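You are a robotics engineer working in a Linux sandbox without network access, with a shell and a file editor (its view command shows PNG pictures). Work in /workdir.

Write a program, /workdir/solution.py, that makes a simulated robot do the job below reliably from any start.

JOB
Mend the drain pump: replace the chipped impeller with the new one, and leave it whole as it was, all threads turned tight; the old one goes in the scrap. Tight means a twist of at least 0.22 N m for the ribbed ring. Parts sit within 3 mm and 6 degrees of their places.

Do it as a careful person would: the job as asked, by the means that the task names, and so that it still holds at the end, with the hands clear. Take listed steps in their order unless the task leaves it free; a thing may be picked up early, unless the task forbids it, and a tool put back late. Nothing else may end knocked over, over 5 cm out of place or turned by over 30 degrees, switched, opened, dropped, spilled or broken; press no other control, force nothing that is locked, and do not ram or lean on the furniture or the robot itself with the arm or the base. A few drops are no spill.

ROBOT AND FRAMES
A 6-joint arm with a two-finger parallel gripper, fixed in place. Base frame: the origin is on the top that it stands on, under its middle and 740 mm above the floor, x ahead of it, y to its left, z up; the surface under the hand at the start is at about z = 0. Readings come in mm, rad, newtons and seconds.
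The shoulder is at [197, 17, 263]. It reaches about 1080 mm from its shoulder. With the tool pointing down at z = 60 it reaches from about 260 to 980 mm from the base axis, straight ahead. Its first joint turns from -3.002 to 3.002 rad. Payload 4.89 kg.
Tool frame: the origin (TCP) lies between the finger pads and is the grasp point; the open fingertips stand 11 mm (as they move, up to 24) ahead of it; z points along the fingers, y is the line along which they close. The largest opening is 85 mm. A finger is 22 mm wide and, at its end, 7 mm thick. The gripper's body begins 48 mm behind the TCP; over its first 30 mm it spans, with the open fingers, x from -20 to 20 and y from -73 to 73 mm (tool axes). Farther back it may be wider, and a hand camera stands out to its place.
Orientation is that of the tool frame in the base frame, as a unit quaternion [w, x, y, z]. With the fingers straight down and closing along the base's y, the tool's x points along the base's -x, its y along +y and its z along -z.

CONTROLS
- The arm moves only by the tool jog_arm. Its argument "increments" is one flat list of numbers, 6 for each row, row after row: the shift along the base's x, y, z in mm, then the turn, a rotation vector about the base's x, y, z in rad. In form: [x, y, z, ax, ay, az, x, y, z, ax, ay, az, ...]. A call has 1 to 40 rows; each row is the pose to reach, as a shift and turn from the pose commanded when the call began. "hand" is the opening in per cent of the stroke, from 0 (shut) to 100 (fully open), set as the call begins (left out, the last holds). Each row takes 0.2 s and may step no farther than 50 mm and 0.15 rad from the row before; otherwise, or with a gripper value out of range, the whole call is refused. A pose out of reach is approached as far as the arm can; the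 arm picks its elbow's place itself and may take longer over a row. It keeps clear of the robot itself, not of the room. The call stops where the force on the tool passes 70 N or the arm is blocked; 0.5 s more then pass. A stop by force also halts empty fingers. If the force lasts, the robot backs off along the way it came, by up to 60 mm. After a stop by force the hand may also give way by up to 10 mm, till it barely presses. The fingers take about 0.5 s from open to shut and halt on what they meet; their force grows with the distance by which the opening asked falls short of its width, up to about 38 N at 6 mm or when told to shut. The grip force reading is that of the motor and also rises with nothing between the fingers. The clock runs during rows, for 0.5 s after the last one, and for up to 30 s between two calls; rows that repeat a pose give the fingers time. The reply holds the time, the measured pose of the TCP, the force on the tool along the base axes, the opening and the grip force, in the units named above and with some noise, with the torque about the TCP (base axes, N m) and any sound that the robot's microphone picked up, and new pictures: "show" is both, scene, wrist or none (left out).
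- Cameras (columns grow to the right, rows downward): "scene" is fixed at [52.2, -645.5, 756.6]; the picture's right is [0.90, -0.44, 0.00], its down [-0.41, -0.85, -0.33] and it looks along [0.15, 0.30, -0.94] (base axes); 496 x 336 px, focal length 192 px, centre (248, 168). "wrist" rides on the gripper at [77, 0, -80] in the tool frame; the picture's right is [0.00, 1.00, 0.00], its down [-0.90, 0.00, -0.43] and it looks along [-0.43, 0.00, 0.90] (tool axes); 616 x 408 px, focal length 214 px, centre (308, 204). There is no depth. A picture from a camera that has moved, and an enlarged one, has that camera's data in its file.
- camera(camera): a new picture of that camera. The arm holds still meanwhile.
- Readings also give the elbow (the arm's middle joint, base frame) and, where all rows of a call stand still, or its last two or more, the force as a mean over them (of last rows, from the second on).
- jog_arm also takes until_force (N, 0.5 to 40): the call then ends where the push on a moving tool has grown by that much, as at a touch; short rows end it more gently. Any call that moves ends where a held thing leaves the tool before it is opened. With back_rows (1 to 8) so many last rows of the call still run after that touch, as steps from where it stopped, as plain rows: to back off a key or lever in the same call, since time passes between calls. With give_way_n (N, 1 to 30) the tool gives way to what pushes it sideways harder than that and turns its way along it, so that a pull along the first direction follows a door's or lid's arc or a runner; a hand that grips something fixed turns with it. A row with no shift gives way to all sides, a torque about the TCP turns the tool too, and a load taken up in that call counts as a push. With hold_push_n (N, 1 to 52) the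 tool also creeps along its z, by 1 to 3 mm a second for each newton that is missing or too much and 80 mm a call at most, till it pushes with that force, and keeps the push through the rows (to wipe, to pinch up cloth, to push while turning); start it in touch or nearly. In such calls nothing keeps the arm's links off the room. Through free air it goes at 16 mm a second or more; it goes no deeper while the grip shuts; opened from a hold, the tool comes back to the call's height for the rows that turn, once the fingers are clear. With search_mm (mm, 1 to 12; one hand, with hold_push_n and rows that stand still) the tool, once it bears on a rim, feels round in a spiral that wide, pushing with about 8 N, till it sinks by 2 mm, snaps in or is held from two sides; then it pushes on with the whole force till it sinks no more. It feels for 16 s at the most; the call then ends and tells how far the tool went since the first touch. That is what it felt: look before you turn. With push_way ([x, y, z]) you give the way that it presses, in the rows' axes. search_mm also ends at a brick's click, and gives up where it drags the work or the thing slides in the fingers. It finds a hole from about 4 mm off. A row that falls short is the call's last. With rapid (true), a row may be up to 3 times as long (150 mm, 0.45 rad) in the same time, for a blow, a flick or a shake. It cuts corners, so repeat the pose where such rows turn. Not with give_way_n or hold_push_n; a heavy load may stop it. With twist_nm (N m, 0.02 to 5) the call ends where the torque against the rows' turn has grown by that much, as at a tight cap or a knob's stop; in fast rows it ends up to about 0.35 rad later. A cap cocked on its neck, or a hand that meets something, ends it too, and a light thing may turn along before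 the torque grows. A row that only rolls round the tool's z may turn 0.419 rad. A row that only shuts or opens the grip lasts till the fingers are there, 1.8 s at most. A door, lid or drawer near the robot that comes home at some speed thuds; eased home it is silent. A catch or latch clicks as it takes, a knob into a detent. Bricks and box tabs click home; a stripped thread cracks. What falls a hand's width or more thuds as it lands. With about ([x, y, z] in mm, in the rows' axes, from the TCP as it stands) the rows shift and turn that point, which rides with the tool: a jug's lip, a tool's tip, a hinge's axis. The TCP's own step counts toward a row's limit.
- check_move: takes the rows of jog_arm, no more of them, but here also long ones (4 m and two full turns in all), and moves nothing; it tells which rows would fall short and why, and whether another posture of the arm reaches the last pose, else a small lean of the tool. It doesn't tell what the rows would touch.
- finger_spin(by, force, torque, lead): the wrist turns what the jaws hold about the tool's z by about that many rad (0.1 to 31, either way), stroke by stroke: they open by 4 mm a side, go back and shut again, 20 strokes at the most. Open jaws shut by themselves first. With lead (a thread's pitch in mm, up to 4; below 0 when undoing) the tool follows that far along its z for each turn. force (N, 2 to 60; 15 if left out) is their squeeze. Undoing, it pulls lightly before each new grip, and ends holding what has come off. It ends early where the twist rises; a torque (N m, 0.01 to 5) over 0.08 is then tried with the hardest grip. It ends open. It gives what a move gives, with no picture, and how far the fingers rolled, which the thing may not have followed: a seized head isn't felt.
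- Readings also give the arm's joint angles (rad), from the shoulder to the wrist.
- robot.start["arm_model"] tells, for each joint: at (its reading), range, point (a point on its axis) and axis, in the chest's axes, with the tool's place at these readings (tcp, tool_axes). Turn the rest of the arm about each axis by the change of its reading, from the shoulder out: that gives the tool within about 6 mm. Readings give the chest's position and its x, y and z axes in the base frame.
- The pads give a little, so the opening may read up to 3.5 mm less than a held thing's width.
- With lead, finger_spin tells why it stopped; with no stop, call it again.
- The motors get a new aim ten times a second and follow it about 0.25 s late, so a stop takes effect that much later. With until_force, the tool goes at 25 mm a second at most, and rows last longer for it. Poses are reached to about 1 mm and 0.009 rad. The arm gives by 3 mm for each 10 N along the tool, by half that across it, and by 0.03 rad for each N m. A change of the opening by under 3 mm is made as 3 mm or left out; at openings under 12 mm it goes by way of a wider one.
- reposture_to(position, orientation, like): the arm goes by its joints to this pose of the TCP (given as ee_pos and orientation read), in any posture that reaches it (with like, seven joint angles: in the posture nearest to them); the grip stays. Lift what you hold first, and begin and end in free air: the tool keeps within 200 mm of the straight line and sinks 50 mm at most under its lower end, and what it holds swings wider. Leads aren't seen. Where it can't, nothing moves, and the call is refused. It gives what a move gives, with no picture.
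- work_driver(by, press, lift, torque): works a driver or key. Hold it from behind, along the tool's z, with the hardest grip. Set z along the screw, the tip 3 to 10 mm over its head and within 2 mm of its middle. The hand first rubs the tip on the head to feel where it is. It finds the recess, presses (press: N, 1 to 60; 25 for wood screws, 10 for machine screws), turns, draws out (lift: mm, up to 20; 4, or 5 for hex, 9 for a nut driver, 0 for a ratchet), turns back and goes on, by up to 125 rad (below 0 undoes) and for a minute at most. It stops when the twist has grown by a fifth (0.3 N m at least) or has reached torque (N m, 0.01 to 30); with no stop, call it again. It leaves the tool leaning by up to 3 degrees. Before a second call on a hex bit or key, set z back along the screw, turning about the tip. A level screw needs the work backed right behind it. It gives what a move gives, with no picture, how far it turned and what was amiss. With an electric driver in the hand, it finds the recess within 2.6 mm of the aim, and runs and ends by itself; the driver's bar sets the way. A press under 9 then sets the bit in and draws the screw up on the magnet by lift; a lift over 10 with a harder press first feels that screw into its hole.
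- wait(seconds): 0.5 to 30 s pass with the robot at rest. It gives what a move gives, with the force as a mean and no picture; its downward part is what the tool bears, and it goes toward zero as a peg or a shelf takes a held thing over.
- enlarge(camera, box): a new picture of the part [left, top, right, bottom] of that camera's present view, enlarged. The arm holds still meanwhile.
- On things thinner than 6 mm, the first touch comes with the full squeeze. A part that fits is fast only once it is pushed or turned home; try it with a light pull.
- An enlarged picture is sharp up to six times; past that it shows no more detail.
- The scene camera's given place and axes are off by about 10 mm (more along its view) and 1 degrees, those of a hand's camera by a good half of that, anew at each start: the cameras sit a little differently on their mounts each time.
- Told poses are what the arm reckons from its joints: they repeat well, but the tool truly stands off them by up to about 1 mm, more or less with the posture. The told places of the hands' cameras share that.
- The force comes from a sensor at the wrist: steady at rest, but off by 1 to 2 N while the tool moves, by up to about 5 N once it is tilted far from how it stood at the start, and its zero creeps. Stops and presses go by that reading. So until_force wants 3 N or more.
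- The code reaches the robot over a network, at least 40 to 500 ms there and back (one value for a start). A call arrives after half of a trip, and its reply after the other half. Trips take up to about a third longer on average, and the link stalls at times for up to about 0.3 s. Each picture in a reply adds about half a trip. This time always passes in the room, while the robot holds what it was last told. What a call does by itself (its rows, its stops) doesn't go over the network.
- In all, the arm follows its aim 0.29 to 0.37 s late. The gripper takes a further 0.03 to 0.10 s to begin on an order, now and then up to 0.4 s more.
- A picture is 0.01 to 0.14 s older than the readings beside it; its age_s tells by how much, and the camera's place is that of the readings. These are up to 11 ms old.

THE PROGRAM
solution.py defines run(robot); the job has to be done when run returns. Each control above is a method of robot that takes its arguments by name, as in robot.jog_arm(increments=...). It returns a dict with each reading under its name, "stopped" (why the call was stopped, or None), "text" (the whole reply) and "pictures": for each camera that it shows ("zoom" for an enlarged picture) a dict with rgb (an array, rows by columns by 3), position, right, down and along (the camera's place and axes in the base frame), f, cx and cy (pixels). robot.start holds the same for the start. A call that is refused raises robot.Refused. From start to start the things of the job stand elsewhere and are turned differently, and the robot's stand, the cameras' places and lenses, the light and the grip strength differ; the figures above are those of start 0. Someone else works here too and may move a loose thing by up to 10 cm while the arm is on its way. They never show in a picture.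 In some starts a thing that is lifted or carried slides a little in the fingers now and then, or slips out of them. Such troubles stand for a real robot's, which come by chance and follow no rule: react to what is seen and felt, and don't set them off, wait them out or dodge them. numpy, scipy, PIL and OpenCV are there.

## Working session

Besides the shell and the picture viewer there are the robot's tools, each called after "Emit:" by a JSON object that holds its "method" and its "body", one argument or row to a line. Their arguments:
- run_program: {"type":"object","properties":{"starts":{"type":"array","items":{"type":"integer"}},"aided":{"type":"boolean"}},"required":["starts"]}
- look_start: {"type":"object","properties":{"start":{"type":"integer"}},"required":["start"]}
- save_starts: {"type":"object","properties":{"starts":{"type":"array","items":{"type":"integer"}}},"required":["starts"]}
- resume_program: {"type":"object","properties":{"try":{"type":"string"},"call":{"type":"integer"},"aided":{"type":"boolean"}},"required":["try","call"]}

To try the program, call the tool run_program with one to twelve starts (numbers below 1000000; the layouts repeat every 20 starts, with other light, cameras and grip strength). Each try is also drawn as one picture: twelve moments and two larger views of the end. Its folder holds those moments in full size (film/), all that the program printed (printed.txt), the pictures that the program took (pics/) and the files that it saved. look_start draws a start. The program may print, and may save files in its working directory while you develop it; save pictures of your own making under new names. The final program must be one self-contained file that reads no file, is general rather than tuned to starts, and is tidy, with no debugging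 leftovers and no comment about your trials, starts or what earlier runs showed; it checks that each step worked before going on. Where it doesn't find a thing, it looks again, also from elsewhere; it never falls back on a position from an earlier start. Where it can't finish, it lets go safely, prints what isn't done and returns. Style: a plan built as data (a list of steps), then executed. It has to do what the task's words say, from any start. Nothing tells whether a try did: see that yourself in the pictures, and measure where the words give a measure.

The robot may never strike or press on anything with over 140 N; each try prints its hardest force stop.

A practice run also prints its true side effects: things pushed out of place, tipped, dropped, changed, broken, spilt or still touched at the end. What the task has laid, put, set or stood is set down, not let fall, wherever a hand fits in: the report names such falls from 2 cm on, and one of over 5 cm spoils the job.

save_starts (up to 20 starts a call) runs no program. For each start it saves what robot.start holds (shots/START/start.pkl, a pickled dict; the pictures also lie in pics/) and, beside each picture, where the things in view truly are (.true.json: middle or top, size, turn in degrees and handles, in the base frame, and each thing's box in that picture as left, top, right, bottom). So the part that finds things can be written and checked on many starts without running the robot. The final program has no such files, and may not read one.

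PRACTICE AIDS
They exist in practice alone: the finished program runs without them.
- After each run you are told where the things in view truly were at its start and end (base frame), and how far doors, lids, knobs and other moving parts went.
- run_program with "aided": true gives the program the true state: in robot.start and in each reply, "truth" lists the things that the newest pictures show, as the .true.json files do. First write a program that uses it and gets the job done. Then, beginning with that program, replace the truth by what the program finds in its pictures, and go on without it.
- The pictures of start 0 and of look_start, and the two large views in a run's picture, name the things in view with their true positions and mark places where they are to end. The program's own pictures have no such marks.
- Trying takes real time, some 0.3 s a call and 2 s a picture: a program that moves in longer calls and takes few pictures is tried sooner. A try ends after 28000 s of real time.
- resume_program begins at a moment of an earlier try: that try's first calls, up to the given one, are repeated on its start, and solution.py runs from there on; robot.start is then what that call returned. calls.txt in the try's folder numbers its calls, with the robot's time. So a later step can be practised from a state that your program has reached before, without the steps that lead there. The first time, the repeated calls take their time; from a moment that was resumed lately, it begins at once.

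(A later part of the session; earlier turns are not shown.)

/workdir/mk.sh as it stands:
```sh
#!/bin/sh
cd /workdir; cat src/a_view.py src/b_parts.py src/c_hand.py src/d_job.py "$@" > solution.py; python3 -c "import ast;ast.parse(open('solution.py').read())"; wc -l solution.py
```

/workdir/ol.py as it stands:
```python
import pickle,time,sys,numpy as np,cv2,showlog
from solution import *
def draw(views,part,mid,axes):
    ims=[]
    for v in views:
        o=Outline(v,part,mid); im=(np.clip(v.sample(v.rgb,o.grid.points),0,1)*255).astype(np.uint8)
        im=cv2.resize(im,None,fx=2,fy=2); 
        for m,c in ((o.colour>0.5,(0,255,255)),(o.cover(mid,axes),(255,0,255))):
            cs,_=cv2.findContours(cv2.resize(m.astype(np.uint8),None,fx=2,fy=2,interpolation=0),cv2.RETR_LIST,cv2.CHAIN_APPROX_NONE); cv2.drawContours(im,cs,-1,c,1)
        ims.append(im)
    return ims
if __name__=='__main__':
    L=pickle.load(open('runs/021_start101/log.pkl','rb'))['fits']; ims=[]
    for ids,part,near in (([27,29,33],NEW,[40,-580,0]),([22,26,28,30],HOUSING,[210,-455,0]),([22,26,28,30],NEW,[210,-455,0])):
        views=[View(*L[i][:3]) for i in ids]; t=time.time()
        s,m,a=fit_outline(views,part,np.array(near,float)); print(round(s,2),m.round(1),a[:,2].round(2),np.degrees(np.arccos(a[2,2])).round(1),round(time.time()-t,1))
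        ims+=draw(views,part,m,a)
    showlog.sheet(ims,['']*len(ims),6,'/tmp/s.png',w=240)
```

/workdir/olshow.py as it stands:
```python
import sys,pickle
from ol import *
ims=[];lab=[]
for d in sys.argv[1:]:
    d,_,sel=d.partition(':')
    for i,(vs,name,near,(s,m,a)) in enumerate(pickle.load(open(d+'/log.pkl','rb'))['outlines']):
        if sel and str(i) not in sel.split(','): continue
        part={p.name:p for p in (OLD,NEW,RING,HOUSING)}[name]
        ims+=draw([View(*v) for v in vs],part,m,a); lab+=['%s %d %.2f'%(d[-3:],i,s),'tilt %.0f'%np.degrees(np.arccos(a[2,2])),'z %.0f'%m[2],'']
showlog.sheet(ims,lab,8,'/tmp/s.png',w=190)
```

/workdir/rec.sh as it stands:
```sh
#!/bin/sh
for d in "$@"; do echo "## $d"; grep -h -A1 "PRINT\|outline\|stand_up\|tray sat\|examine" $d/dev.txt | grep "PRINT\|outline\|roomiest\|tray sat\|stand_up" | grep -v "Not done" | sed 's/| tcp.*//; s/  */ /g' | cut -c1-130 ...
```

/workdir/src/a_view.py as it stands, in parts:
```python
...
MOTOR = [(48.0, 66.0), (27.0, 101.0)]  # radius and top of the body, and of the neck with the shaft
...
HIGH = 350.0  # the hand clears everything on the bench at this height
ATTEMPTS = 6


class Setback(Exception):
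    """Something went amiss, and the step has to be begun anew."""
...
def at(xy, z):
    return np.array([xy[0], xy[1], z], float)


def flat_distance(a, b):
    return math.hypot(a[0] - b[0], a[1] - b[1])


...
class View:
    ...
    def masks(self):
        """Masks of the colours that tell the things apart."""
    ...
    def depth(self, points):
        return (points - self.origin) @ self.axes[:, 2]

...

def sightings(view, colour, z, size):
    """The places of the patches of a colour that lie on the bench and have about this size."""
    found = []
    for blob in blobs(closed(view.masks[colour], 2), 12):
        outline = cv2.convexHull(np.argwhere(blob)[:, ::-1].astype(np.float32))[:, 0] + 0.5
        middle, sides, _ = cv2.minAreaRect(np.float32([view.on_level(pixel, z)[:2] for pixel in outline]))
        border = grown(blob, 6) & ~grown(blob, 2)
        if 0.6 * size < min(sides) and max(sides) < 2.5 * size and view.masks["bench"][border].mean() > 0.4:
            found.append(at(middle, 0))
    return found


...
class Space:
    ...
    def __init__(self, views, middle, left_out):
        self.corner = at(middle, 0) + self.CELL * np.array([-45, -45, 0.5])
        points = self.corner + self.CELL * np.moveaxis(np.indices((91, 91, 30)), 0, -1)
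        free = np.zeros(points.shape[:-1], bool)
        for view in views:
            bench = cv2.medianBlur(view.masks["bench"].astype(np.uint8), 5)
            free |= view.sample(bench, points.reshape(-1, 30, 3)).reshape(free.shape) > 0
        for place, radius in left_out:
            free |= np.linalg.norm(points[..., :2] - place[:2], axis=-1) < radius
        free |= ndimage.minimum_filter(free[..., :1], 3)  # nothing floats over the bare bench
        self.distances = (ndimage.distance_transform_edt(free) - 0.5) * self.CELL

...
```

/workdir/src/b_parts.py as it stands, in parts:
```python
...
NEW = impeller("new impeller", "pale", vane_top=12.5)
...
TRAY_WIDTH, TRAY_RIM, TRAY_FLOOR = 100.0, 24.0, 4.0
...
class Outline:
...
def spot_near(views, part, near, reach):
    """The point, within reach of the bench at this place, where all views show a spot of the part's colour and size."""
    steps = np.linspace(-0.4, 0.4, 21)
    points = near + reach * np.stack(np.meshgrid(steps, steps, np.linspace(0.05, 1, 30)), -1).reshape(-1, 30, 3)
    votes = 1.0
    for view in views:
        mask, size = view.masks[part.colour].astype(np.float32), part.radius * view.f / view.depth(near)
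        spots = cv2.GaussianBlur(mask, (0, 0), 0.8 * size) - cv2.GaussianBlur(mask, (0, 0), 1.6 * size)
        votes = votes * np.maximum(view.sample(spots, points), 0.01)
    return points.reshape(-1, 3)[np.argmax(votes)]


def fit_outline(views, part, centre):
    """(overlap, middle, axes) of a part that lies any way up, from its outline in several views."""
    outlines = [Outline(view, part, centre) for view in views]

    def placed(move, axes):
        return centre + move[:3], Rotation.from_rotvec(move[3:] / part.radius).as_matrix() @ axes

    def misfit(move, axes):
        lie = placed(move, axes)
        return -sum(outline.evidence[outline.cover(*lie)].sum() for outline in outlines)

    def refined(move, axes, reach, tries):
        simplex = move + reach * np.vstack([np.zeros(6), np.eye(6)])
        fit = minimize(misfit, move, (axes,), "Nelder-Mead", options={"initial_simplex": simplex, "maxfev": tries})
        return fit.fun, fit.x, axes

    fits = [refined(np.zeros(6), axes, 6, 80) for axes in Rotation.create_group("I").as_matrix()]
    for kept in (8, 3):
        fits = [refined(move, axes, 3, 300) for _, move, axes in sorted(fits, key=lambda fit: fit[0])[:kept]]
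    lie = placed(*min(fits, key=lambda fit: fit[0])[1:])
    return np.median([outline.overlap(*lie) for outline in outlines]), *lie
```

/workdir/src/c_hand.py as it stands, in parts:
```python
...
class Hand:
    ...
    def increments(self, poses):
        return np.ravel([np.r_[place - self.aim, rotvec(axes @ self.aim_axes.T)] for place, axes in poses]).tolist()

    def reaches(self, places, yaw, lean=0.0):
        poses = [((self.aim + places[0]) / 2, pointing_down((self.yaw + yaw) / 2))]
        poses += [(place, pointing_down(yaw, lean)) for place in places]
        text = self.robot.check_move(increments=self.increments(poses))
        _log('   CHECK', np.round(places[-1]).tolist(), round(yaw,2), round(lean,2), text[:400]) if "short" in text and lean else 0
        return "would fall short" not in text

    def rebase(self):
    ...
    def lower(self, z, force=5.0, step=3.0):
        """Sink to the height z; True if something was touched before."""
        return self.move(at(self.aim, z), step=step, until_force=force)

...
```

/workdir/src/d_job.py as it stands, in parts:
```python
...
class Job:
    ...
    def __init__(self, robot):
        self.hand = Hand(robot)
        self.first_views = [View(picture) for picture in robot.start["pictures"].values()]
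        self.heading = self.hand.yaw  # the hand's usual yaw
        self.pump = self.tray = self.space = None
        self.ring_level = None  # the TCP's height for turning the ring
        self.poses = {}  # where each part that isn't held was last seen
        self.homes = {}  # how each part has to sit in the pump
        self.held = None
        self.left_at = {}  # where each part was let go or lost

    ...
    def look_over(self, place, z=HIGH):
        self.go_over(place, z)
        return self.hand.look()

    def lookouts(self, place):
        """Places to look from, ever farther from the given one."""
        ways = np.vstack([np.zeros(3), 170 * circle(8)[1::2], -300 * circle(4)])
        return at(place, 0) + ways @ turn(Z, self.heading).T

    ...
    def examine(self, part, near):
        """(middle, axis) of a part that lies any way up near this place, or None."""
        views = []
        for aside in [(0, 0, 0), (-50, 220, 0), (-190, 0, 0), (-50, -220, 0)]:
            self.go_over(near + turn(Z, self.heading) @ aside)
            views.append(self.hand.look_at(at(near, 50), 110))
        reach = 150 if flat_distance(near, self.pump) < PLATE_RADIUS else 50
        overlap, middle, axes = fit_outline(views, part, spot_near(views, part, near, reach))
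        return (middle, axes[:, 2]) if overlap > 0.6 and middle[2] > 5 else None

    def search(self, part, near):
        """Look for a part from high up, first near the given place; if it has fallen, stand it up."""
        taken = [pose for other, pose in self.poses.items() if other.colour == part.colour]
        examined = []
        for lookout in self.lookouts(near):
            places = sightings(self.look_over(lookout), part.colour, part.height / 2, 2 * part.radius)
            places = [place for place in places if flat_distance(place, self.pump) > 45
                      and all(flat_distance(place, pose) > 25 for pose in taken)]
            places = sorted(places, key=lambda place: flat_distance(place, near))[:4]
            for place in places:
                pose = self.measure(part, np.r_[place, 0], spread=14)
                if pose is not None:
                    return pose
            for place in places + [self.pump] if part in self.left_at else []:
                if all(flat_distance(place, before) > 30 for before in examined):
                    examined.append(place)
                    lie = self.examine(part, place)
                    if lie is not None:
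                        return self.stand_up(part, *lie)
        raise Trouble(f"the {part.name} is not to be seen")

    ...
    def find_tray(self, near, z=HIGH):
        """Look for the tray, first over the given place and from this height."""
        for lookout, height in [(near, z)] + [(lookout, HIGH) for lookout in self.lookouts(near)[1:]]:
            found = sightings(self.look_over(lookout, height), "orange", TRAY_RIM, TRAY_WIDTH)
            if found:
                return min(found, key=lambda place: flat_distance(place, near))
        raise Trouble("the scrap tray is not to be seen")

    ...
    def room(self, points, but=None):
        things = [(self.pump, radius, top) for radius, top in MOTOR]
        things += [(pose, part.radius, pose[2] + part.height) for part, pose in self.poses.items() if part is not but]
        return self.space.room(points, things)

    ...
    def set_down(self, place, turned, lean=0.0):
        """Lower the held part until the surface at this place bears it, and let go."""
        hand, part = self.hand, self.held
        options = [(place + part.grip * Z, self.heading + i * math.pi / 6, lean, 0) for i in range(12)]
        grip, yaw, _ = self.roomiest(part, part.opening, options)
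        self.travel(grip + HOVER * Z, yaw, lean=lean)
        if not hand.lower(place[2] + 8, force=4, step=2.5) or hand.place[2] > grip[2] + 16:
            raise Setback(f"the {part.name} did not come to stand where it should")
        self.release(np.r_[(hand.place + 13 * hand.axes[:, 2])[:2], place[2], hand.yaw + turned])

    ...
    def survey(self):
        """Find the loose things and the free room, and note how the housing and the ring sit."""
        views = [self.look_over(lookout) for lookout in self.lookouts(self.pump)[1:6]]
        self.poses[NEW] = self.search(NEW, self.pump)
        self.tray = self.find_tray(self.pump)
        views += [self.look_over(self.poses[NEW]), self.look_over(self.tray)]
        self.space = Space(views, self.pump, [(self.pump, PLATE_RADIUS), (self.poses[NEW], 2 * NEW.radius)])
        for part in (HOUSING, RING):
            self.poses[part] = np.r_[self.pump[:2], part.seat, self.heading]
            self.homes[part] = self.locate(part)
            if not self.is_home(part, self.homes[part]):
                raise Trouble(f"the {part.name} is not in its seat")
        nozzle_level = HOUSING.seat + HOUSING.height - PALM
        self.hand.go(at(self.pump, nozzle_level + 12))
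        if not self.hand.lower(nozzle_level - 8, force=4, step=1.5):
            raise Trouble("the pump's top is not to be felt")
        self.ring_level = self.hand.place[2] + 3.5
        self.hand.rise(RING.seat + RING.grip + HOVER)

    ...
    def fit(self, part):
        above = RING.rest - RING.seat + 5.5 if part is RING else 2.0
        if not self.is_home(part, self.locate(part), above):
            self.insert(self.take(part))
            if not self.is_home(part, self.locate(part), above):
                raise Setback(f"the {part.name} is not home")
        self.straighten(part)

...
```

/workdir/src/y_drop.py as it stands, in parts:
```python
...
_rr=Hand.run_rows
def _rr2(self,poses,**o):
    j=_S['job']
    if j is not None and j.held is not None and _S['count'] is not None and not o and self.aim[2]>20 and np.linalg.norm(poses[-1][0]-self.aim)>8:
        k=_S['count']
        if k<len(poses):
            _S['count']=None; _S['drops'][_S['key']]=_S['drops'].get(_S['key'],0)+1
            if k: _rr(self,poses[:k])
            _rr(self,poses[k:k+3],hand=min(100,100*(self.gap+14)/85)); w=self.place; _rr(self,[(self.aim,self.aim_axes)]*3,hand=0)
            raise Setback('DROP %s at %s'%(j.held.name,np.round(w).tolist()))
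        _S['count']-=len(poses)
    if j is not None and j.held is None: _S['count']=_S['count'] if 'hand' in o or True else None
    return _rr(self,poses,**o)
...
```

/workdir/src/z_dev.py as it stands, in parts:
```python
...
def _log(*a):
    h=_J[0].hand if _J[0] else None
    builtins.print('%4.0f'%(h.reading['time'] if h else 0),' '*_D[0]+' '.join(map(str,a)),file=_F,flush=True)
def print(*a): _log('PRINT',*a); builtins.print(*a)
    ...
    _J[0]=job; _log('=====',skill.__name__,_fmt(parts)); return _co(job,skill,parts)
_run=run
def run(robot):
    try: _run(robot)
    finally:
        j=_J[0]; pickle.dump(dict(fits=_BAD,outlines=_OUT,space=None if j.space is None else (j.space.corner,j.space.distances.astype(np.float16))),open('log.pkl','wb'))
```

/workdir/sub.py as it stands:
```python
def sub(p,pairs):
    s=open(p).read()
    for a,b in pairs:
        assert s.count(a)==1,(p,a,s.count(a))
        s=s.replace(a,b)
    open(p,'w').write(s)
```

View /tmp/s.png

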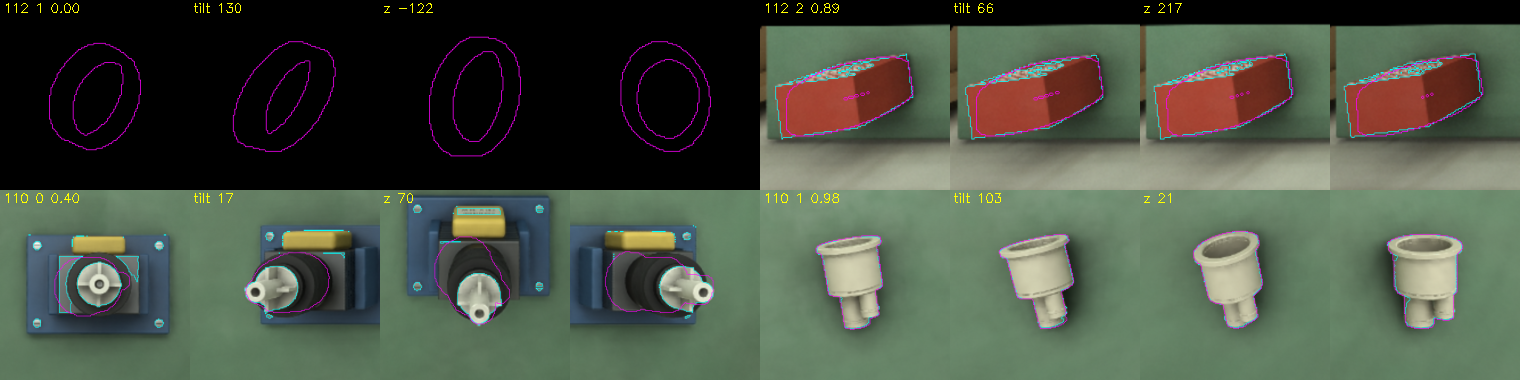

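```bash
cd /workdir && cat src/x_reach.py | head -20; python3 - <<'E'
from sub import sub
sub('src/a_view.py',[
('''        free |= ndimage.minimum_filter(free[..., :1], 3)  # nothing floats over the bare bench
''','''        free |= np.logical_or.accumulate(ndimage.minimum_filter(free, (3, 3, 1)), 2)  # nothing floats
'''),
('''def sightings(view, colour, z, size):
    """The places of the patches of a colour that lie on the bench and have about this size."""
    found = []
''','''def sightings(view, colour, z, narrowest, widest):
    """The places of the patches of a colour and size that lie on the bench or in the tray."""
    ground = view.masks["bench"] | view.masks["orange"]
    found = []
'''),
('''        if 0.6 * size < min(sides) and max(sides) < 2.5 * size and view.masks["bench"][border].mean() > 0.4:''',
'''        if narrowest < min(sides) and max(sides) < widest and ground[border].mean() > 0.4:'''),
])
sub('src/b_parts.py',[
('''    lie = placed(*min(fits, key=lambda fit: fit[0])[1:])
    return np.median([outline.overlap(*lie) for outline in outlines]), *lie
''','''    lie = placed(*min(fits, key=lambda fit: fit[0])[1:])
    return np.median([outline.overlap(*lie) for outline in outlines]), *lie
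'''),
])
sub('src/c_hand.py',[('''        text = self.robot.check_move(increments=self.increments(poses))
        _log('   CHECK', np.round(places[-1]).tolist(), round(yaw,2), round(lean,2), text[:400]) if "short" in text and lean else 0
        return "would fall short" not in text
''','''        return "would fall short" not in self.robot.check_move(increments=self.increments(poses))
''')])
sub('src/d_job.py',[
('''        overlap, middle, axes = fit_outline(views, part, spot_near(views, part, near, reach))
        return (middle, axes[:, 2]) if overlap > 0.6 and middle[2] > 5 else None
''','''        spot = spot_near(views, part, near, reach)
        overlap, middle, axes = fit_outline(views, part, spot)
        return (middle, axes[:, 2]) if overlap > 0.6 and np.linalg.norm(middle - spot) < part.height else None

    def candidates(self, part, view):
        """Places where the view shows the part's colour and size, and nothing else is known to stand."""
        others = [self.pump] + [pose for other, pose in self.poses.items() if other.colour == part.colour]
        for place in sightings(view, part.colour, part.height / 2, 0.7 * min(2 * part.radius, part.height),
                               5 * part.radius):
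            if flat_distance(place, self.tray) < TRAY_WIDTH / 2:
                yield at(place, TRAY_FLOOR)
            elif all(flat_distance(place, other) > 35 for other in others) and flat_distance(place, (0, 0)) < REACH:
                yield place
'''),
('''        taken = [pose for other, pose in self.poses.items() if other.colour == part.colour]
        examined = []
        for lookout in self.lookouts(near):
            places = sightings(self.look_over(lookout), part.colour, part.height / 2, 2 * part.radius)
            places = [place for place in places if flat_distance(place, self.pump) > 45
                      and all(flat_distance(place, pose) > 25 for pose in taken)]
            places = sorted(places, key=lambda place: flat_distance(place, near))[:4]
''','''        examined = []
        for lookout in self.lookouts(near):
            places = self.candidates(part, self.look_over(lookout))
            places = sorted(places, key=lambda place: flat_distance(place, near))[:4]
'''),
('''"orange", TRAY_RIM, TRAY_WIDTH)''','''"orange", TRAY_RIM, 0.6 * TRAY_WIDTH, 2.5 * TRAY_WIDTH)'''),
('''        self.poses[NEW] = self.search(NEW, self.pump)
        self.tray = self.find_tray(self.pump)
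''','''        self.tray = self.find_tray(self.pump)
        self.poses[NEW] = self.search(NEW, self.pump)
'''),
('''        if not hand.lower(place[2] + 8, force=4, step=2.5) or hand.place[2] > grip[2] + 16:
            raise Setback(f"the {part.name} did not come to stand where it should")
''','''        if not hand.lower(place[2] + 8, force=4, step=2.5) or hand.place[2] > grip[2] + part.height / 2 + 6:
            self.obstacles.append((place, 40.0, hand.place[2] - part.grip))
            raise Setback(f"the {part.name} did not come to stand where it should")
'''),
('''        things = [(self.pump, radius, top) for radius, top in MOTOR]
''','''        things = self.obstacles + [(self.pump, radius, top) for radius, top in MOTOR]
'''),
('''        self.held = None
        self.left_at''','''        self.obstacles = []  # (place, radius, top) of what was felt but not seen
        self.held = None
        self.left_at'''),
])
sub('src/a_view.py',[('''ATTEMPTS = 6
''','''REACH = 1000.0  # from the base
ATTEMPTS = 6
''')])
sub('src/z_dev.py',[("def run(robot):\n","""def run(robot):
    if CHECK: builtins.print(repr(robot.check_move(increments=[0,0,0,0,0,0,-300,300,-300,0,0,0,0,0,0,0,0,0]))[:900])
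"""),("_run=run","_run=run; CHECK=1")])
E
./mk.sh src/y_drop.py src/z_dev.py
```

```text
def run(robot):
    h=Hand(robot); F=open('dev.txt','w')
    h.go(at(h.aim,400)); h.go([255,-500,400],0); h.go([255,-500,250])
    for z in (38,110,200):
        print('z',z,file=F)
        for y in range(-500,-901,-80):
            row=''
            for x in range(-100,121,20):
                d=np.array([x,y,z])-h.aim
                r=robot.check_move(increments=[d[0],d[1],0,0,0,0,*map(float,d),0,0,0])
                row+=' X' if 'would fall short' in r else ' .'
            print(y,row,file=F,flush=True)
    d=np.array([0,-560,38])-h.aim
    print(robot.check_move(increments=[d[0],d[1],0,0,0,0,*map(float,d),0,0,0])['text'],file=F)
    h.move([20,-400,250]); print(h.reading['stopped'],h.reading['text'],file=F)
    r=robot.jog_arm(increments=[0,0,5,0,0,0]); print(r['text'],file=F)
    r=robot.jog_arm(increments=[30,0,0,0,0,0]); print(r['text'][:300],list(r),file=F,flush=True)
1262 solution.py
```

Emit:
{"method": "run_program", "body": {
  "starts": [112]
}}

```text
start 112: the program ran to its end; ended at 610 s after 388 calls; force stops 0; side effects: dp worn was dropped, not set down; picture: runs/026_start112/film.png
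truly, at the start (base frame, mm): new impeller middle [205.0, -536.0, 12.0], turned -145.0 degrees; pump housing middle [305.0, -550.0, 111.0], turned -90.0 degrees; ribbed ring middle [305.0, -550.0, 76.0], turned -90.0 degrees; scrap top [261.0, -769.0, 4.0], turned -26.0 degrees
truly, at the end (base frame, mm): pump housing middle [305.0, -550.0, 111.0], turned -91.0 degrees; ribbed ring middle [525.0, -502.0, 10.0], turned 175.0 degrees; chipped impeller middle [261.0, -765.0, 16.0], turned -90.0 degrees; scrap top [261.0, -769.0, 4.0], turned -26.0 degrees
{'stopped': None, 'text': "would fall short: row 2, 3 (row 2: the arm would meet the robot's body; short by 495.0 mm and 0.0 rad; another posture of the arm reaches the last pose)", 'would fall short': "row 2, 3 (row 2: the arm would meet the robot's body; short by 495.0 mm and 0.0 rad; another posture of the arm reaches the last pose)", 'pictures': {}}
Setback: DROP ring at [395.0, -460.0, 195.0]
Setback: DROP chipped impeller at [261.0, -769.0, 101.0]
Setback: DROP new impeller at [304.0, -550.0, 194.0]
Setback: stopped in row 3: the held thing left the tool; the commanded pose is now the measured one
Setback: DROP housing at [305.0, -551.0, 195.0]
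Setback: DROP ring at [522.0, -466.0, 295.0]
Could not put the ring back: the ring is not to be seen
Not done: put the ring back; turn the ring tight; take the hand away
```

```bash
cd /workdir && sed -i 's/CHECK=1/CHECK=0/' src/z_dev.py; ./rec.sh runs/026_start112;  sed -n '/DROP ring at .522/,$p' runs/026_start112/dev.txt | sed 's/  */ /g' | cut -c1-170 | head -14; python3 olshow.py runs/026_start112
```

```text
## runs/026_start112
 157 PRINT Setback: DROP ring at [395.0, -460.0, 195.0]
 232 PRINT Setback: DROP chipped impeller at [261.0, -769.0, 101.0]
 238 tray sat 0.63 inside 12318 [282, 527, 678, 701, 731]
 260 PRINT Setback: DROP new impeller at [304.0, -550.0, 194.0]
 276 outline 0 new impeller overlap 0.74 [241.52, -529.41, 11.47] tilt 107 towards 176
 276 roomiest (new impeller,52,..) -> ([238.85, -529.22, 27.8],-0.07,-0.52)
 311 stand_up (new impeller,[241.52, -529.41, 11.47],[-0.95, 0.07, -0.29]) -> [173.93, -431.25, 0.0, 0.0] 
 330 PRINT Setback: stopped in row 3: the held thing left the tool; the commanded pose is now the measured one
 399 PRINT Setback: DROP housing at [305.0, -551.0, 195.0]
 417 outline 1 housing overlap 0.39 [304.9, -555.24, 70.23] tilt 18 towards 82
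 440 outline 2 housing overlap 0.81 [512.88, -681.51, 21.32] tilt 112 towards -152
 440 roomiest (housing,69.00,..) -> ([516.78, -679.44, 35.5],0.49,-0.52)
 476 stand_up (housing,[512.88, -681.51, 21.32],[-0.82, -0.43, -0.38]) -> [430.17, -661.37, 0.0, -2.09] 
 554 PRINT Setback: DROP ring at [522.0, -466.0, 295.0]
 567 outline 3 ring overlap 0.89 [525.17, -501.56, 10.36] tilt 179 towards -143
 580 outline 4 ring overlap 0.00 [378.8, -471.49, -229.18] tilt 31 towards 145
 610 PRINT Could not put the ring back: the ring is not to be seen
 554 PRINT Setback: DROP ring at [522.0, -466.0, 295.0]
 555 let_go () -> None
 558 match mouth 0.68 32 ring score 0.53 colour 0.96 [524.54, -501.0, 0.0, 0.0] NONE
 567 outline 3 ring overlap 0.89 [525.17, -501.56, 10.36] tilt 179 towards -143
 567 examine (ring,[525.48, -502.31, 0.0]) -> None
 580 outline 4 ring overlap 0.00 [378.8, -471.49, -229.18] tilt 31 towards 145
 580 examine (ring,[305.12, -550.42, 0.0]) -> None
 587 match mouth 0.31 33 ring score 0.34 colour 0.50 [530.11, -494.89, 0.0, 0.0] NONE
 590 match mouth 0.72 34 ring score 0.47 colour 0.84 [525.14, -501.97, 0.0, 0.0] NONE
 593 match mouth 0.75 35 ring score 0.43 colour 0.83 [524.77, -501.32, 0.0, 0.0] NONE
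 596 match mouth 0.41 36 ring score 0.48 colour 0.70 [527.75, -504.49, 0.0, 0.0] NONE
 600 match mouth 0.75 37 ring score 0.46 colour 0.90 [524.73, -501.53, 0.0, 0.0] NONE
 603 match mouth 0.72 38 ring score 0.45 colour 0.87 [524.47, -501.45, 0.0, 0.0] NONE
 605 match mouth 0.73 39 ring score 0.44 colour 0.80 [524.39, -501.86, 0.0, 0.0] NONE
```

View /tmp/s.png

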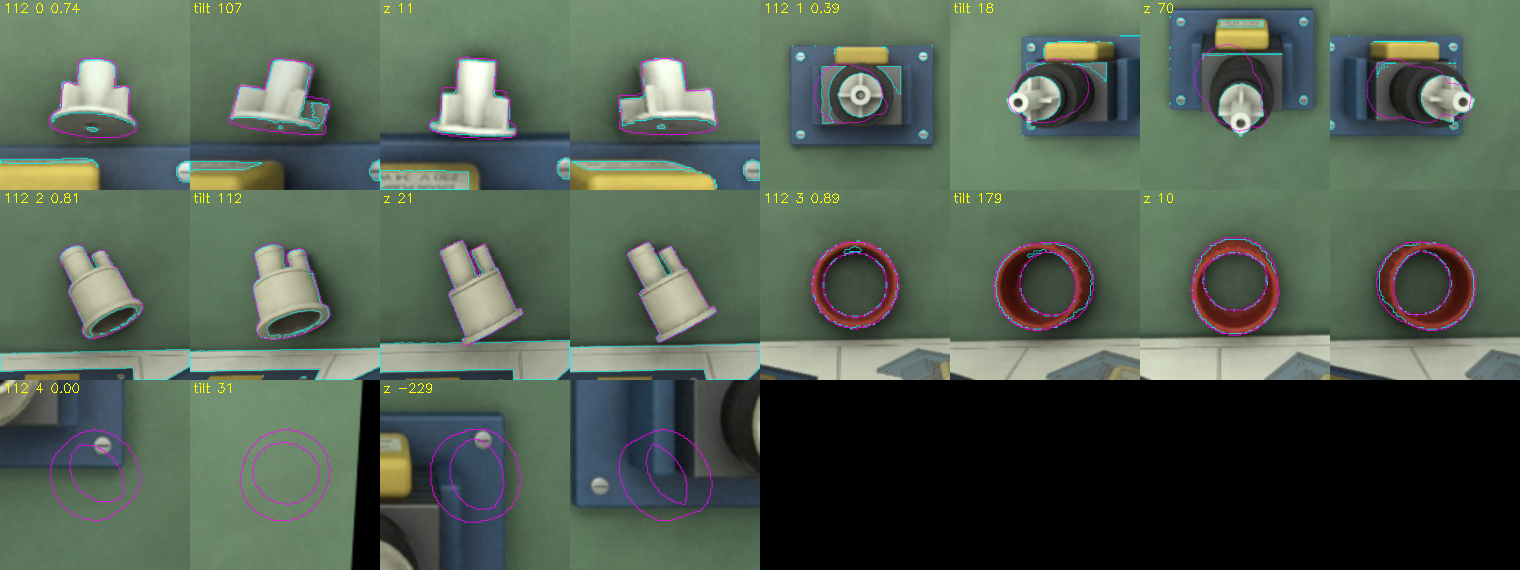

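```bash
cd /workdir && python3 - <<'E'
from sub import sub
sub('src/d_job.py',[("np.linalg.norm(middle - spot) < part.height else None","np.linalg.norm(middle - spot) < 2 * part.radius else None")])
sub('src/b_parts.py',[('''        mask, size = view.masks[part.colour].astype(np.float32), part.radius * view.f / view.depth(near)
''','''        mask = ndimage.binary_fill_holes(view.masks[part.colour]).astype(np.float32)
        size = part.radius * view.f / view.depth(near)
''')])
sub('src/y_drop.py',[("w=self.place; _rr(self,[(self.aim,self.aim_axes)]*3,hand=0)","w=self.place; _rr(self,[(self.aim+50*Z,self.aim_axes)]*3); _rr(self,[(self.aim,self.aim_axes)]*3,hand=0)")])
E
./mk.sh src/y_drop.py src/z_dev.py
```

```text
1263 solution.py
```

Emit:
{"method": "run_program", "body": {
  "starts": [114,115,116,117,118,119,120,121]
}}

```text
start 114: the program ran to its end; ended at 389 s after 184 calls; force stops 0; side effects: none; picture: runs/027_start114/film.png
truly, at the start (base frame, mm): new impeller middle [287.0, -562.0, 12.0], turned -59.0 degrees; pump housing middle [255.0, -450.0, 111.0], turned -90.0 degrees; ribbed ring middle [255.0, -450.0, 76.0], turned -90.0 degrees; scrap top [196.0, -718.0, 4.0], turned -51.0 degrees; scrap tray middle [196.0, -718.0, 13.0], turned -51.0 degrees; drain pump leaflet middle [487.0, -543.0, 133.0], turned -105.0 degrees
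truly, at the end (base frame, mm): new impeller middle [287.0, -562.0, 12.0], turned -59.0 degrees; pump housing middle [255.0, -450.0, 111.0], turned -90.0 degrees; ribbed ring middle [255.0, -450.0, 82.0], turned -84.0 degrees; scrap top [196.0, -718.0, 4.0], turned -51.0 degrees
Setback: DROP ring at [255.0, -450.0, 183.0]
Setback: the ring does not come off its thread
Could not unscrew the ring and put it aside: the ring is not to be seen
Not done: unscrew the ring and put it aside; lift the housing off and put it aside; pull the chipped impeller off and put it in the scrap; push the new impeller on; put the housing back; put the ring back; turn the ring tight; take the hand away

start 115: the program ran to its end; ended at 410 s after 273 calls; force stops 1, the hardest at 70 N; side effects: dp worn is still touched; picture: runs/027_start115/film.png
truly, at the start (base frame, mm): new impeller middle [143.0, -657.0, 12.0], turned 141.0 degrees; pump housing middle [255.0, -600.0, 111.0], turned -90.0 degrees; ribbed ring middle [255.0, -600.0, 76.0], turned -90.0 degrees; scrap top [104.0, -826.0, 4.0], turned -146.0 degrees; scrap tray middle [104.0, -826.0, 13.0], turned -146.0 degrees
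truly, at the end (base frame, mm): new impeller middle [143.0, -657.0, 12.0], turned 141.0 degrees; pump housing middle [276.0, -422.0, 33.0], turned -89.0 degrees; ribbed ring middle [184.0, -483.0, 10.0], turned -115.0 degrees; chipped impeller middle [188.0, -526.0, 315.0], turned 1.0 degrees; scrap top [104.0, -826.0, 4.0], turned -146.0 degrees; drain pump leaflet middle [489.0, -581.0, 133.0], turned -103.0 degrees
Setback: DROP ring at [177.0, -468.0, 195.0]
Setback: DROP housing at [285.0, -360.0, 195.0]
Setback: DROP chipped impeller at [104.0, -827.0, 195.0]
Setback: the fingers missed the fallen chipped impeller
Setback: the fingers missed the fallen chipped impeller
Setback: the fingers missed the fallen chipped impeller
Setback: stopped in row 2: the force on the tool passed its limit at 70 N (the readings are from after the stop); the commanded pose is now the measured one
Could not pull the chipped impeller off and put it in the scrap: the chipped impeller is not to be seen
Not done: pull the chipped impeller off and put it in the scrap; push the new impeller on; put the housing back; put the ring back; turn the ring tight; take the hand away

start 116: the program ran to its end; ended at 678 s after 466 calls; force stops 0; side effects: none; picture: runs/027_start116/film.png
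truly, at the start (base frame, mm): new impeller middle [103.0, -763.0, 12.0], turned -179.0 degrees; pump housing middle [205.0, -600.0, 111.0], turned -90.0 degrees; ribbed ring middle [205.0, -600.0, 76.0], turned -90.0 degrees; scrap top [246.0, -842.0, 4.0], turned -114.0 degrees
truly, at the end (base frame, mm): new impeller middle [205.0, -600.0, 96.0], turned -180.0 degrees; pump housing middle [26.0, -698.0, 21.0], turned 170.0 degrees; ribbed ring middle [296.0, -451.0, 10.0], turned -148.0 degrees; chipped impeller middle [246.0, -844.0, 16.0], turned 152.0 degrees; scrap top [245.0, -844.0, 4.0], turned -114.0 degrees
Setback: DROP housing at [26.0, -660.0, 101.0]
Setback: DROP chipped impeller at [247.0, -843.0, 196.0]
Setback: the fingers missed the fallen chipped impeller
Setback: the fingers missed the fallen chipped impeller
Setback: DROP chipped impeller at [222.0, -623.0, 196.0]
Setback: DROP new impeller at [206.0, -600.0, 120.0]
Setback: DROP new impeller at [205.0, -600.0, 120.0]
Setback: DROP housing at [-18.0, -618.0, 195.0]
Could not put the housing back: the housing is out of the arm's reach
Not done: put the housing back; put the ring back; turn the ring tight; take the hand away

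start 117: the program ran to its end; ended at 389 s after 172 calls; force stops 0; side effects: none; picture: runs/027_start117/film.png
truly, at the start (base frame, mm): new impeller middle [109.0, -587.0, 12.0], turned 133.0 degrees; pump housing middle [255.0, -500.0, 111.0], turned -90.0 degrees; ribbed ring middle [255.0, -500.0, 76.0], turned -90.0 degrees; scrap top [306.0, -844.0, 4.0], turned -99.0 degrees
truly, at the end (base frame, mm): new impeller middle [109.0, -587.0, 12.0], turned 133.0 degrees; pump housing middle [255.0, -500.0, 111.0], turned -90.0 degrees; ribbed ring middle [255.0, -500.0, 82.0], turned -84.0 degrees; scrap top [306.0, -844.0, 4.0], turned -99.0 degrees; drain pump leaflet middle [487.0, -482.0, 133.0], turned -73.0 degrees
Setback: DROP ring at [256.0, -499.0, 183.0]
Setback: the ring does not come off its thread
Could not unscrew the ring and put it aside: the ring is not to be seen
Not done: unscrew the ring and put it aside; lift the housing off and put it aside; pull the chipped impeller off and put it in the scrap; push the new impeller on; put the housing back; put the ring back; turn the ring tight; take the hand away

start 118: the program ran to its end; ended at 383 s after 155 calls; force stops 0; side effects: none; picture: runs/027_start118/film.png
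truly, at the start (base frame, mm): new impeller middle [128.0, -577.0, 12.0], turned -105.0 degrees; pump housing middle [255.0, -500.0, 111.0], turned -90.0 degrees; ribbed ring middle [255.0, -500.0, 76.0], turned -90.0 degrees; scrap top [246.0, -741.0, 4.0], turned 125.0 degrees; drain pump leaflet middle [522.0, -412.0, 133.0], turned -85.0 degrees
truly, at the end (base frame, mm): new impeller middle [128.0, -577.0, 12.0], turned -105.0 degrees; pump housing middle [255.0, -500.0, 111.0], turned -91.0 degrees; ribbed ring middle [255.0, -500.0, 82.0], turned -87.0 degrees; scrap top [246.0, -741.0, 4.0], turned 125.0 degrees
Setback: DROP ring at [255.0, -499.0, 183.0]
Setback: the ring does not come off its thread
Could not unscrew the ring and put it aside: the ring is not to be seen
Not done: unscrew the ring and put it aside; lift the housing off and put it aside; pull the chipped impeller off and put it in the scrap; push the new impeller on; put the housing back; put the ring back; turn the ring tight; take the hand away

start 119: the program ran to its end; ended at 539 s after 462 calls; force stops 0; side effects: none; picture: runs/027_start119/film.png
truly, at the start (base frame, mm): new impeller middle [292.0, -641.0, 12.0], turned 18.0 degrees; pump housing middle [205.0, -500.0, 111.0], turned -90.0 degrees; ribbed ring middle [205.0, -500.0, 76.0], turned -90.0 degrees; scrap top [150.0, -706.0, 4.0], turned 84.0 degrees; drain pump leaflet middle [515.0, -612.0, 133.0], turned -105.0 degrees
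truly, at the end (base frame, mm): pump housing middle [205.0, -500.0, 111.0], turned -90.0 degrees; ribbed ring middle [205.0, -500.0, 76.0], turned -153.0 degrees; chipped impeller middle [150.0, -706.0, 16.0], turned -79.0 degrees; scrap top [150.0, -706.0, 4.0], turned 84.0 degrees; scrap tray middle [150.0, -706.0, 13.0], turned 84.0 degrees; drain pump leaflet middle [515.0, -612.0, 133.0], turned -105.0 degrees
Setback: DROP ring at [326.0, -380.0, 90.0]
Setback: DROP housing at [206.0, -500.0, 195.0]
Setback: DROP new impeller at [241.0, -556.0, 195.0]
The pump is mended.

start 120: the program ran to its end; ended at 629 s after 345 calls; force stops 0; side effects: dp worn was dropped, not set down; picture: runs/027_start120/film.png
truly, at the start (base frame, mm): new impeller middle [295.0, -825.0, 12.0], turned -141.0 degrees; pump housing middle [255.0, -600.0, 111.0], turned -90.0 degrees; ribbed ring middle [255.0, -600.0, 76.0], turned -90.0 degrees; scrap top [161.0, -838.0, 4.0], turned -97.0 degrees
truly, at the end (base frame, mm): pump housing middle [254.0, -600.0, 111.0], turned -90.0 degrees; ribbed ring middle [255.0, -600.0, 76.0], turned -151.0 degrees; chipped impeller middle [160.0, -839.0, 16.0], turned -120.0 degrees; scrap top [161.0, -838.0, 4.0], turned -97.0 degrees; drain pump leaflet middle [516.0, -635.0, 133.0], turned -78.0 degrees; scrap tray middle [161.0, -838.0, 13.0], turned -97.0 degrees
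Setback: DROP ring at [135.0, -480.0, 90.0]
Setback: DROP chipped impeller at [161.0, -838.0, 102.0]
Setback: DROP new impeller at [295.0, -825.0, 195.0]
Setback: DROP housing at [255.0, -419.0, 164.0]
Setback: DROP ring at [112.0, -493.0, 195.0]
The pump is mended.

start 121: the program ran to its end; ended at 1204 s after 601 calls; force stops 0; side effects: none; picture: runs/027_start121/film.png
truly, at the start (base frame, mm): new impeller middle [198.0, -656.0, 12.0], turned 72.0 degrees; pump housing middle [305.0, -550.0, 111.0], turned -90.0 degrees; ribbed ring middle [305.0, -550.0, 76.0], turned -90.0 degrees; scrap top [353.0, -783.0, 4.0], turned -91.0 degrees; scrap tray middle [353.0, -783.0, 13.0], turned -91.0 degrees; drain pump leaflet middle [580.0, -674.0, 133.0], turned -103.0 degrees
truly, at the end (base frame, mm): new impeller middle [305.0, -550.0, 96.0], turned -91.0 degrees; pump housing middle [595.0, -439.0, 21.0], turned 147.0 degrees; ribbed ring middle [200.0, -445.0, 10.0], turned -139.0 degrees; chipped impeller middle [354.0, -783.0, 16.0], turned 150.0 degrees; scrap top [353.0, -783.0, 4.0], turned -91.0 degrees; scrap tray middle [353.0, -783.0, 13.0], turned -91.0 degrees; drain pump leaflet middle [580.0, -674.0, 133.0], turned -103.0 degrees
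Setback: DROP ring at [185.0, -430.0, 195.0]
Setback: DROP housing at [395.0, -400.0, 195.0]
Setback: DROP chipped impeller at [383.0, -693.0, 319.0]
Setback: DROP chipped impeller at [61.0, -610.0, 194.0]
Setback: DROP new impeller at [284.0, -571.0, 195.0]
Setback: DROP housing at [306.0, -549.0, 195.0]
Could not put the housing back: the housing is not to be seen
Not done: put the housing back; put the ring back; turn the ring tight; take the hand away
```

```bash
cd /workdir && ./rec.sh runs/027_start115 runs/027_start116 runs/027_start121 | grep -v "stand_up.*RAISES\|tray sat"| cut -c1-110; python3 olshow.py runs/027_start115:0,1,2,3,4,5 runs/027_start116:0,1,2,3
```

```text
## runs/027_start115
 149 PRINT Setback: DROP ring at [177.0, -468.0, 195.0]
 184 PRINT Setback: DROP housing at [285.0, -360.0, 195.0]
 221 PRINT Setback: DROP chipped impeller at [104.0, -827.0, 195.0]
 237 outline 0 chipped impeller overlap 0.85 [333.72, -684.29, 10.41] tilt 114 towards -80
 237 roomiest (chipped impeller,52,..) -> ([334.0, -685.9, 28.11],-1.40,0.44)
 254 PRINT Setback: the fingers missed the fallen chipped impeller
 272 outline 1 chipped impeller overlap 0.87 [333.0, -683.77, 10.25] tilt 110 towards -80
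 272 roomiest (chipped impeller,52,..) -> ([333.27, -685.22, 27.56],-1.39,0.44)
 287 PRINT Setback: the fingers missed the fallen chipped impeller
 306 outline 2 chipped impeller overlap 0.89 [333.36, -684.03, 10.47] tilt 111 towards -80
 306 roomiest (chipped impeller,52,..) -> ([333.62, -685.51, 27.84],-1.40,0.44)
 322 PRINT Setback: the fingers missed the fallen chipped impeller
 341 outline 3 chipped impeller overlap 0.88 [334.17, -683.81, 10.45] tilt 111 towards -80
 341 roomiest (chipped impeller,52,..) -> ([334.42, -685.3, 27.85],-1.40,0.44)
 355 PRINT Setback: stopped in row 2: the force on the tool passed its limit at 70 N (the readings are from af
 374 outline 4 chipped impeller overlap 0.00 [228.24, -591.95, 162.98] tilt 91 towards -179
 392 outline 5 chipped impeller overlap 0.00 [147.14, -505.24, -43.38] tilt 52 towards -101
 409 PRINT Could not pull the chipped impeller off and put it in the scrap: the chipped impeller is not to be 
## runs/027_start116
 214 PRINT Setback: DROP housing at [26.0, -660.0, 101.0]
 273 PRINT Setback: DROP chipped impeller at [247.0, -843.0, 196.0]
 291 outline 0 chipped impeller overlap 0.86 [346.69, -781.71, 9.78] tilt 112 towards 117
 291 roomiest (chipped impeller,52,..) -> ([345.4, -779.19, 26.56],-1.10,-0.52)
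 310 PRINT Setback: the fingers missed the fallen chipped impeller
 330 outline 1 chipped impeller overlap 0.88 [345.97, -781.96, 10.29] tilt 111 towards 119
 330 roomiest (chipped impeller,52,..) -> ([344.61, -779.48, 27.05],-1.07,-0.52)
 352 PRINT Setback: the fingers missed the fallen chipped impeller
 371 outline 2 chipped impeller overlap 0.88 [351.15, -783.01, 10.28] tilt 112 towards 111
 371 roomiest (chipped impeller,52,..) -> ([350.15, -780.34, 27.11],-1.21,-0.52)
 419 stand_up (chipped impeller,[351.15, -783.01, 10.28],[-0.33, 0.87, -0.38]) -> [166.77, -455.46, 0.0, 0.53]
 450 PRINT Setback: DROP chipped impeller at [222.0, -623.0, 196.0]
 549 PRINT Setback: DROP new impeller at [206.0, -600.0, 120.0]
 587 PRINT Setback: DROP new impeller at [205.0, -600.0, 120.0]
 656 PRINT Setback: DROP housing at [-18.0, -618.0, 195.0]
 674 outline 3 housing overlap 0.96 [26.65, -698.73, 21.57] tilt 96 towards -105
 674 roomiest (housing,69.00,..) RAISES Trouble("the housing is out of the arm's reach")
 674 PRINT Could not put the housing back: the housing is out of the arm's reach
## runs/027_start121
 188 PRINT Setback: DROP ring at [185.0, -430.0, 195.0]
 238 PRINT Setback: DROP housing at [395.0, -400.0, 195.0]
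 257 outline 0 housing overlap 0.00 [525.03, -562.13, -671.06] tilt 120 towards -67
 283 outline 1 housing overlap 0.83 [196.92, -236.96, 21.48] tilt 97 towards -52
 283 roomiest (housing,69.00,..) -> ([195.62, -235.3, 30.13],-0.90,0.87)
 324 stand_up (housing,[196.92, -236.96, 21.48],[0.62, -0.78, -0.11]) -> [402.03, -400.07, 0.0, 0.0] 
 364 PRINT Setback: DROP chipped impeller at [383.0, -693.0, 319.0]
 384 outline 2 chipped impeller overlap 0.87 [370.03, -641.15, 13.34] tilt 120 towards 173
 384 roomiest (chipped impeller,52,..) -> ([366.85, -640.76, 30.88],-0.12,-0.52)
 427 stand_up (chipped impeller,[370.03, -641.15, 13.34],[-0.86, 0.1, -0.5]) -> [59.78, -601.86, 0.0, -1.05] 
 460 PRINT Setback: DROP chipped impeller at [61.0, -610.0, 194.0]
 556 PRINT Setback: DROP new impeller at [284.0, -571.0, 195.0]
 580 outline 3 new impeller overlap 0.93 [187.37, -642.76, 11.39] tilt 111 towards -148
 580 roomiest (new impeller,52,..) -> ([184.99, -644.27, 28.12],0.57,-0.52)
 624 stand_up (new impeller,[187.37, -642.76, 11.39],[-0.79, -0.5, -0.36]) -> [184.67, -660.64, 0.0, -1.56] 
 714 PRINT Setback: DROP housing at [306.0, -549.0, 195.0]
 737 outline 4 housing overlap 0.40 [304.72, -555.05, 70.16] tilt 20 towards 90
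 778 outline 5 housing overlap 0.35 [304.01, -554.59, 69.21] tilt 19 towards 76
 792 outline 6 housing overlap 0.00 [436.68, -795.86, -20.39] tilt 55 towards 97
 814 outline 7 housing overlap 0.37 [305.72, -555.71, 69.43] tilt 19 towards 80
 855 outline 8 housing overlap 0.41 [305.86, -555.26, 68.24] tilt 21 towards 86
 896 outline 9 housing overlap 0.34 [304.26, -554.78, 70.22] tilt 19 towards 83
 910 outline 10 housing overlap 0.00 [463.08, -755.15, -29.49] tilt 76 towards -177
 932 outline 11 housing overlap 0.38 [305.88, -555.71, 69.38] tilt 19 towards 81
 972 outline 12 housing overlap 0.42 [304.48, -554.75, 70.01] tilt 19 towards 91
1014 outline 13 housing overlap 0.38 [304.04, -554.57, 70.36] tilt 20 towards 82
1028 outline 14 housing overlap 0.00 [503.98, -715.25, -66.46] tilt 145 towards -125
1051 outline 15 housing overlap 0.37 [305.38, -556.0, 69.65] tilt 20 towards 79
1092 outline 16 housing overlap 0.39 [305.27, -554.02, 69.69] tilt 19 towards 88
1135 outline 17 housing overlap 0.36 [304.25, -554.33, 69.53] tilt 19 towards 73
1150 outline 18 housing overlap 0.00 [471.67, -760.35, -79.54] tilt 47 towards 125
1174 outline 19 housing overlap 0.37 [305.49, -555.75, 69.73] tilt 20 towards 83
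1203 outline 20 housing overlap 0.40 [305.19, -545.11, 70.43] tilt 18 towards -75
1203 PRINT Could not put the housing back: the housing is not to be seen
```

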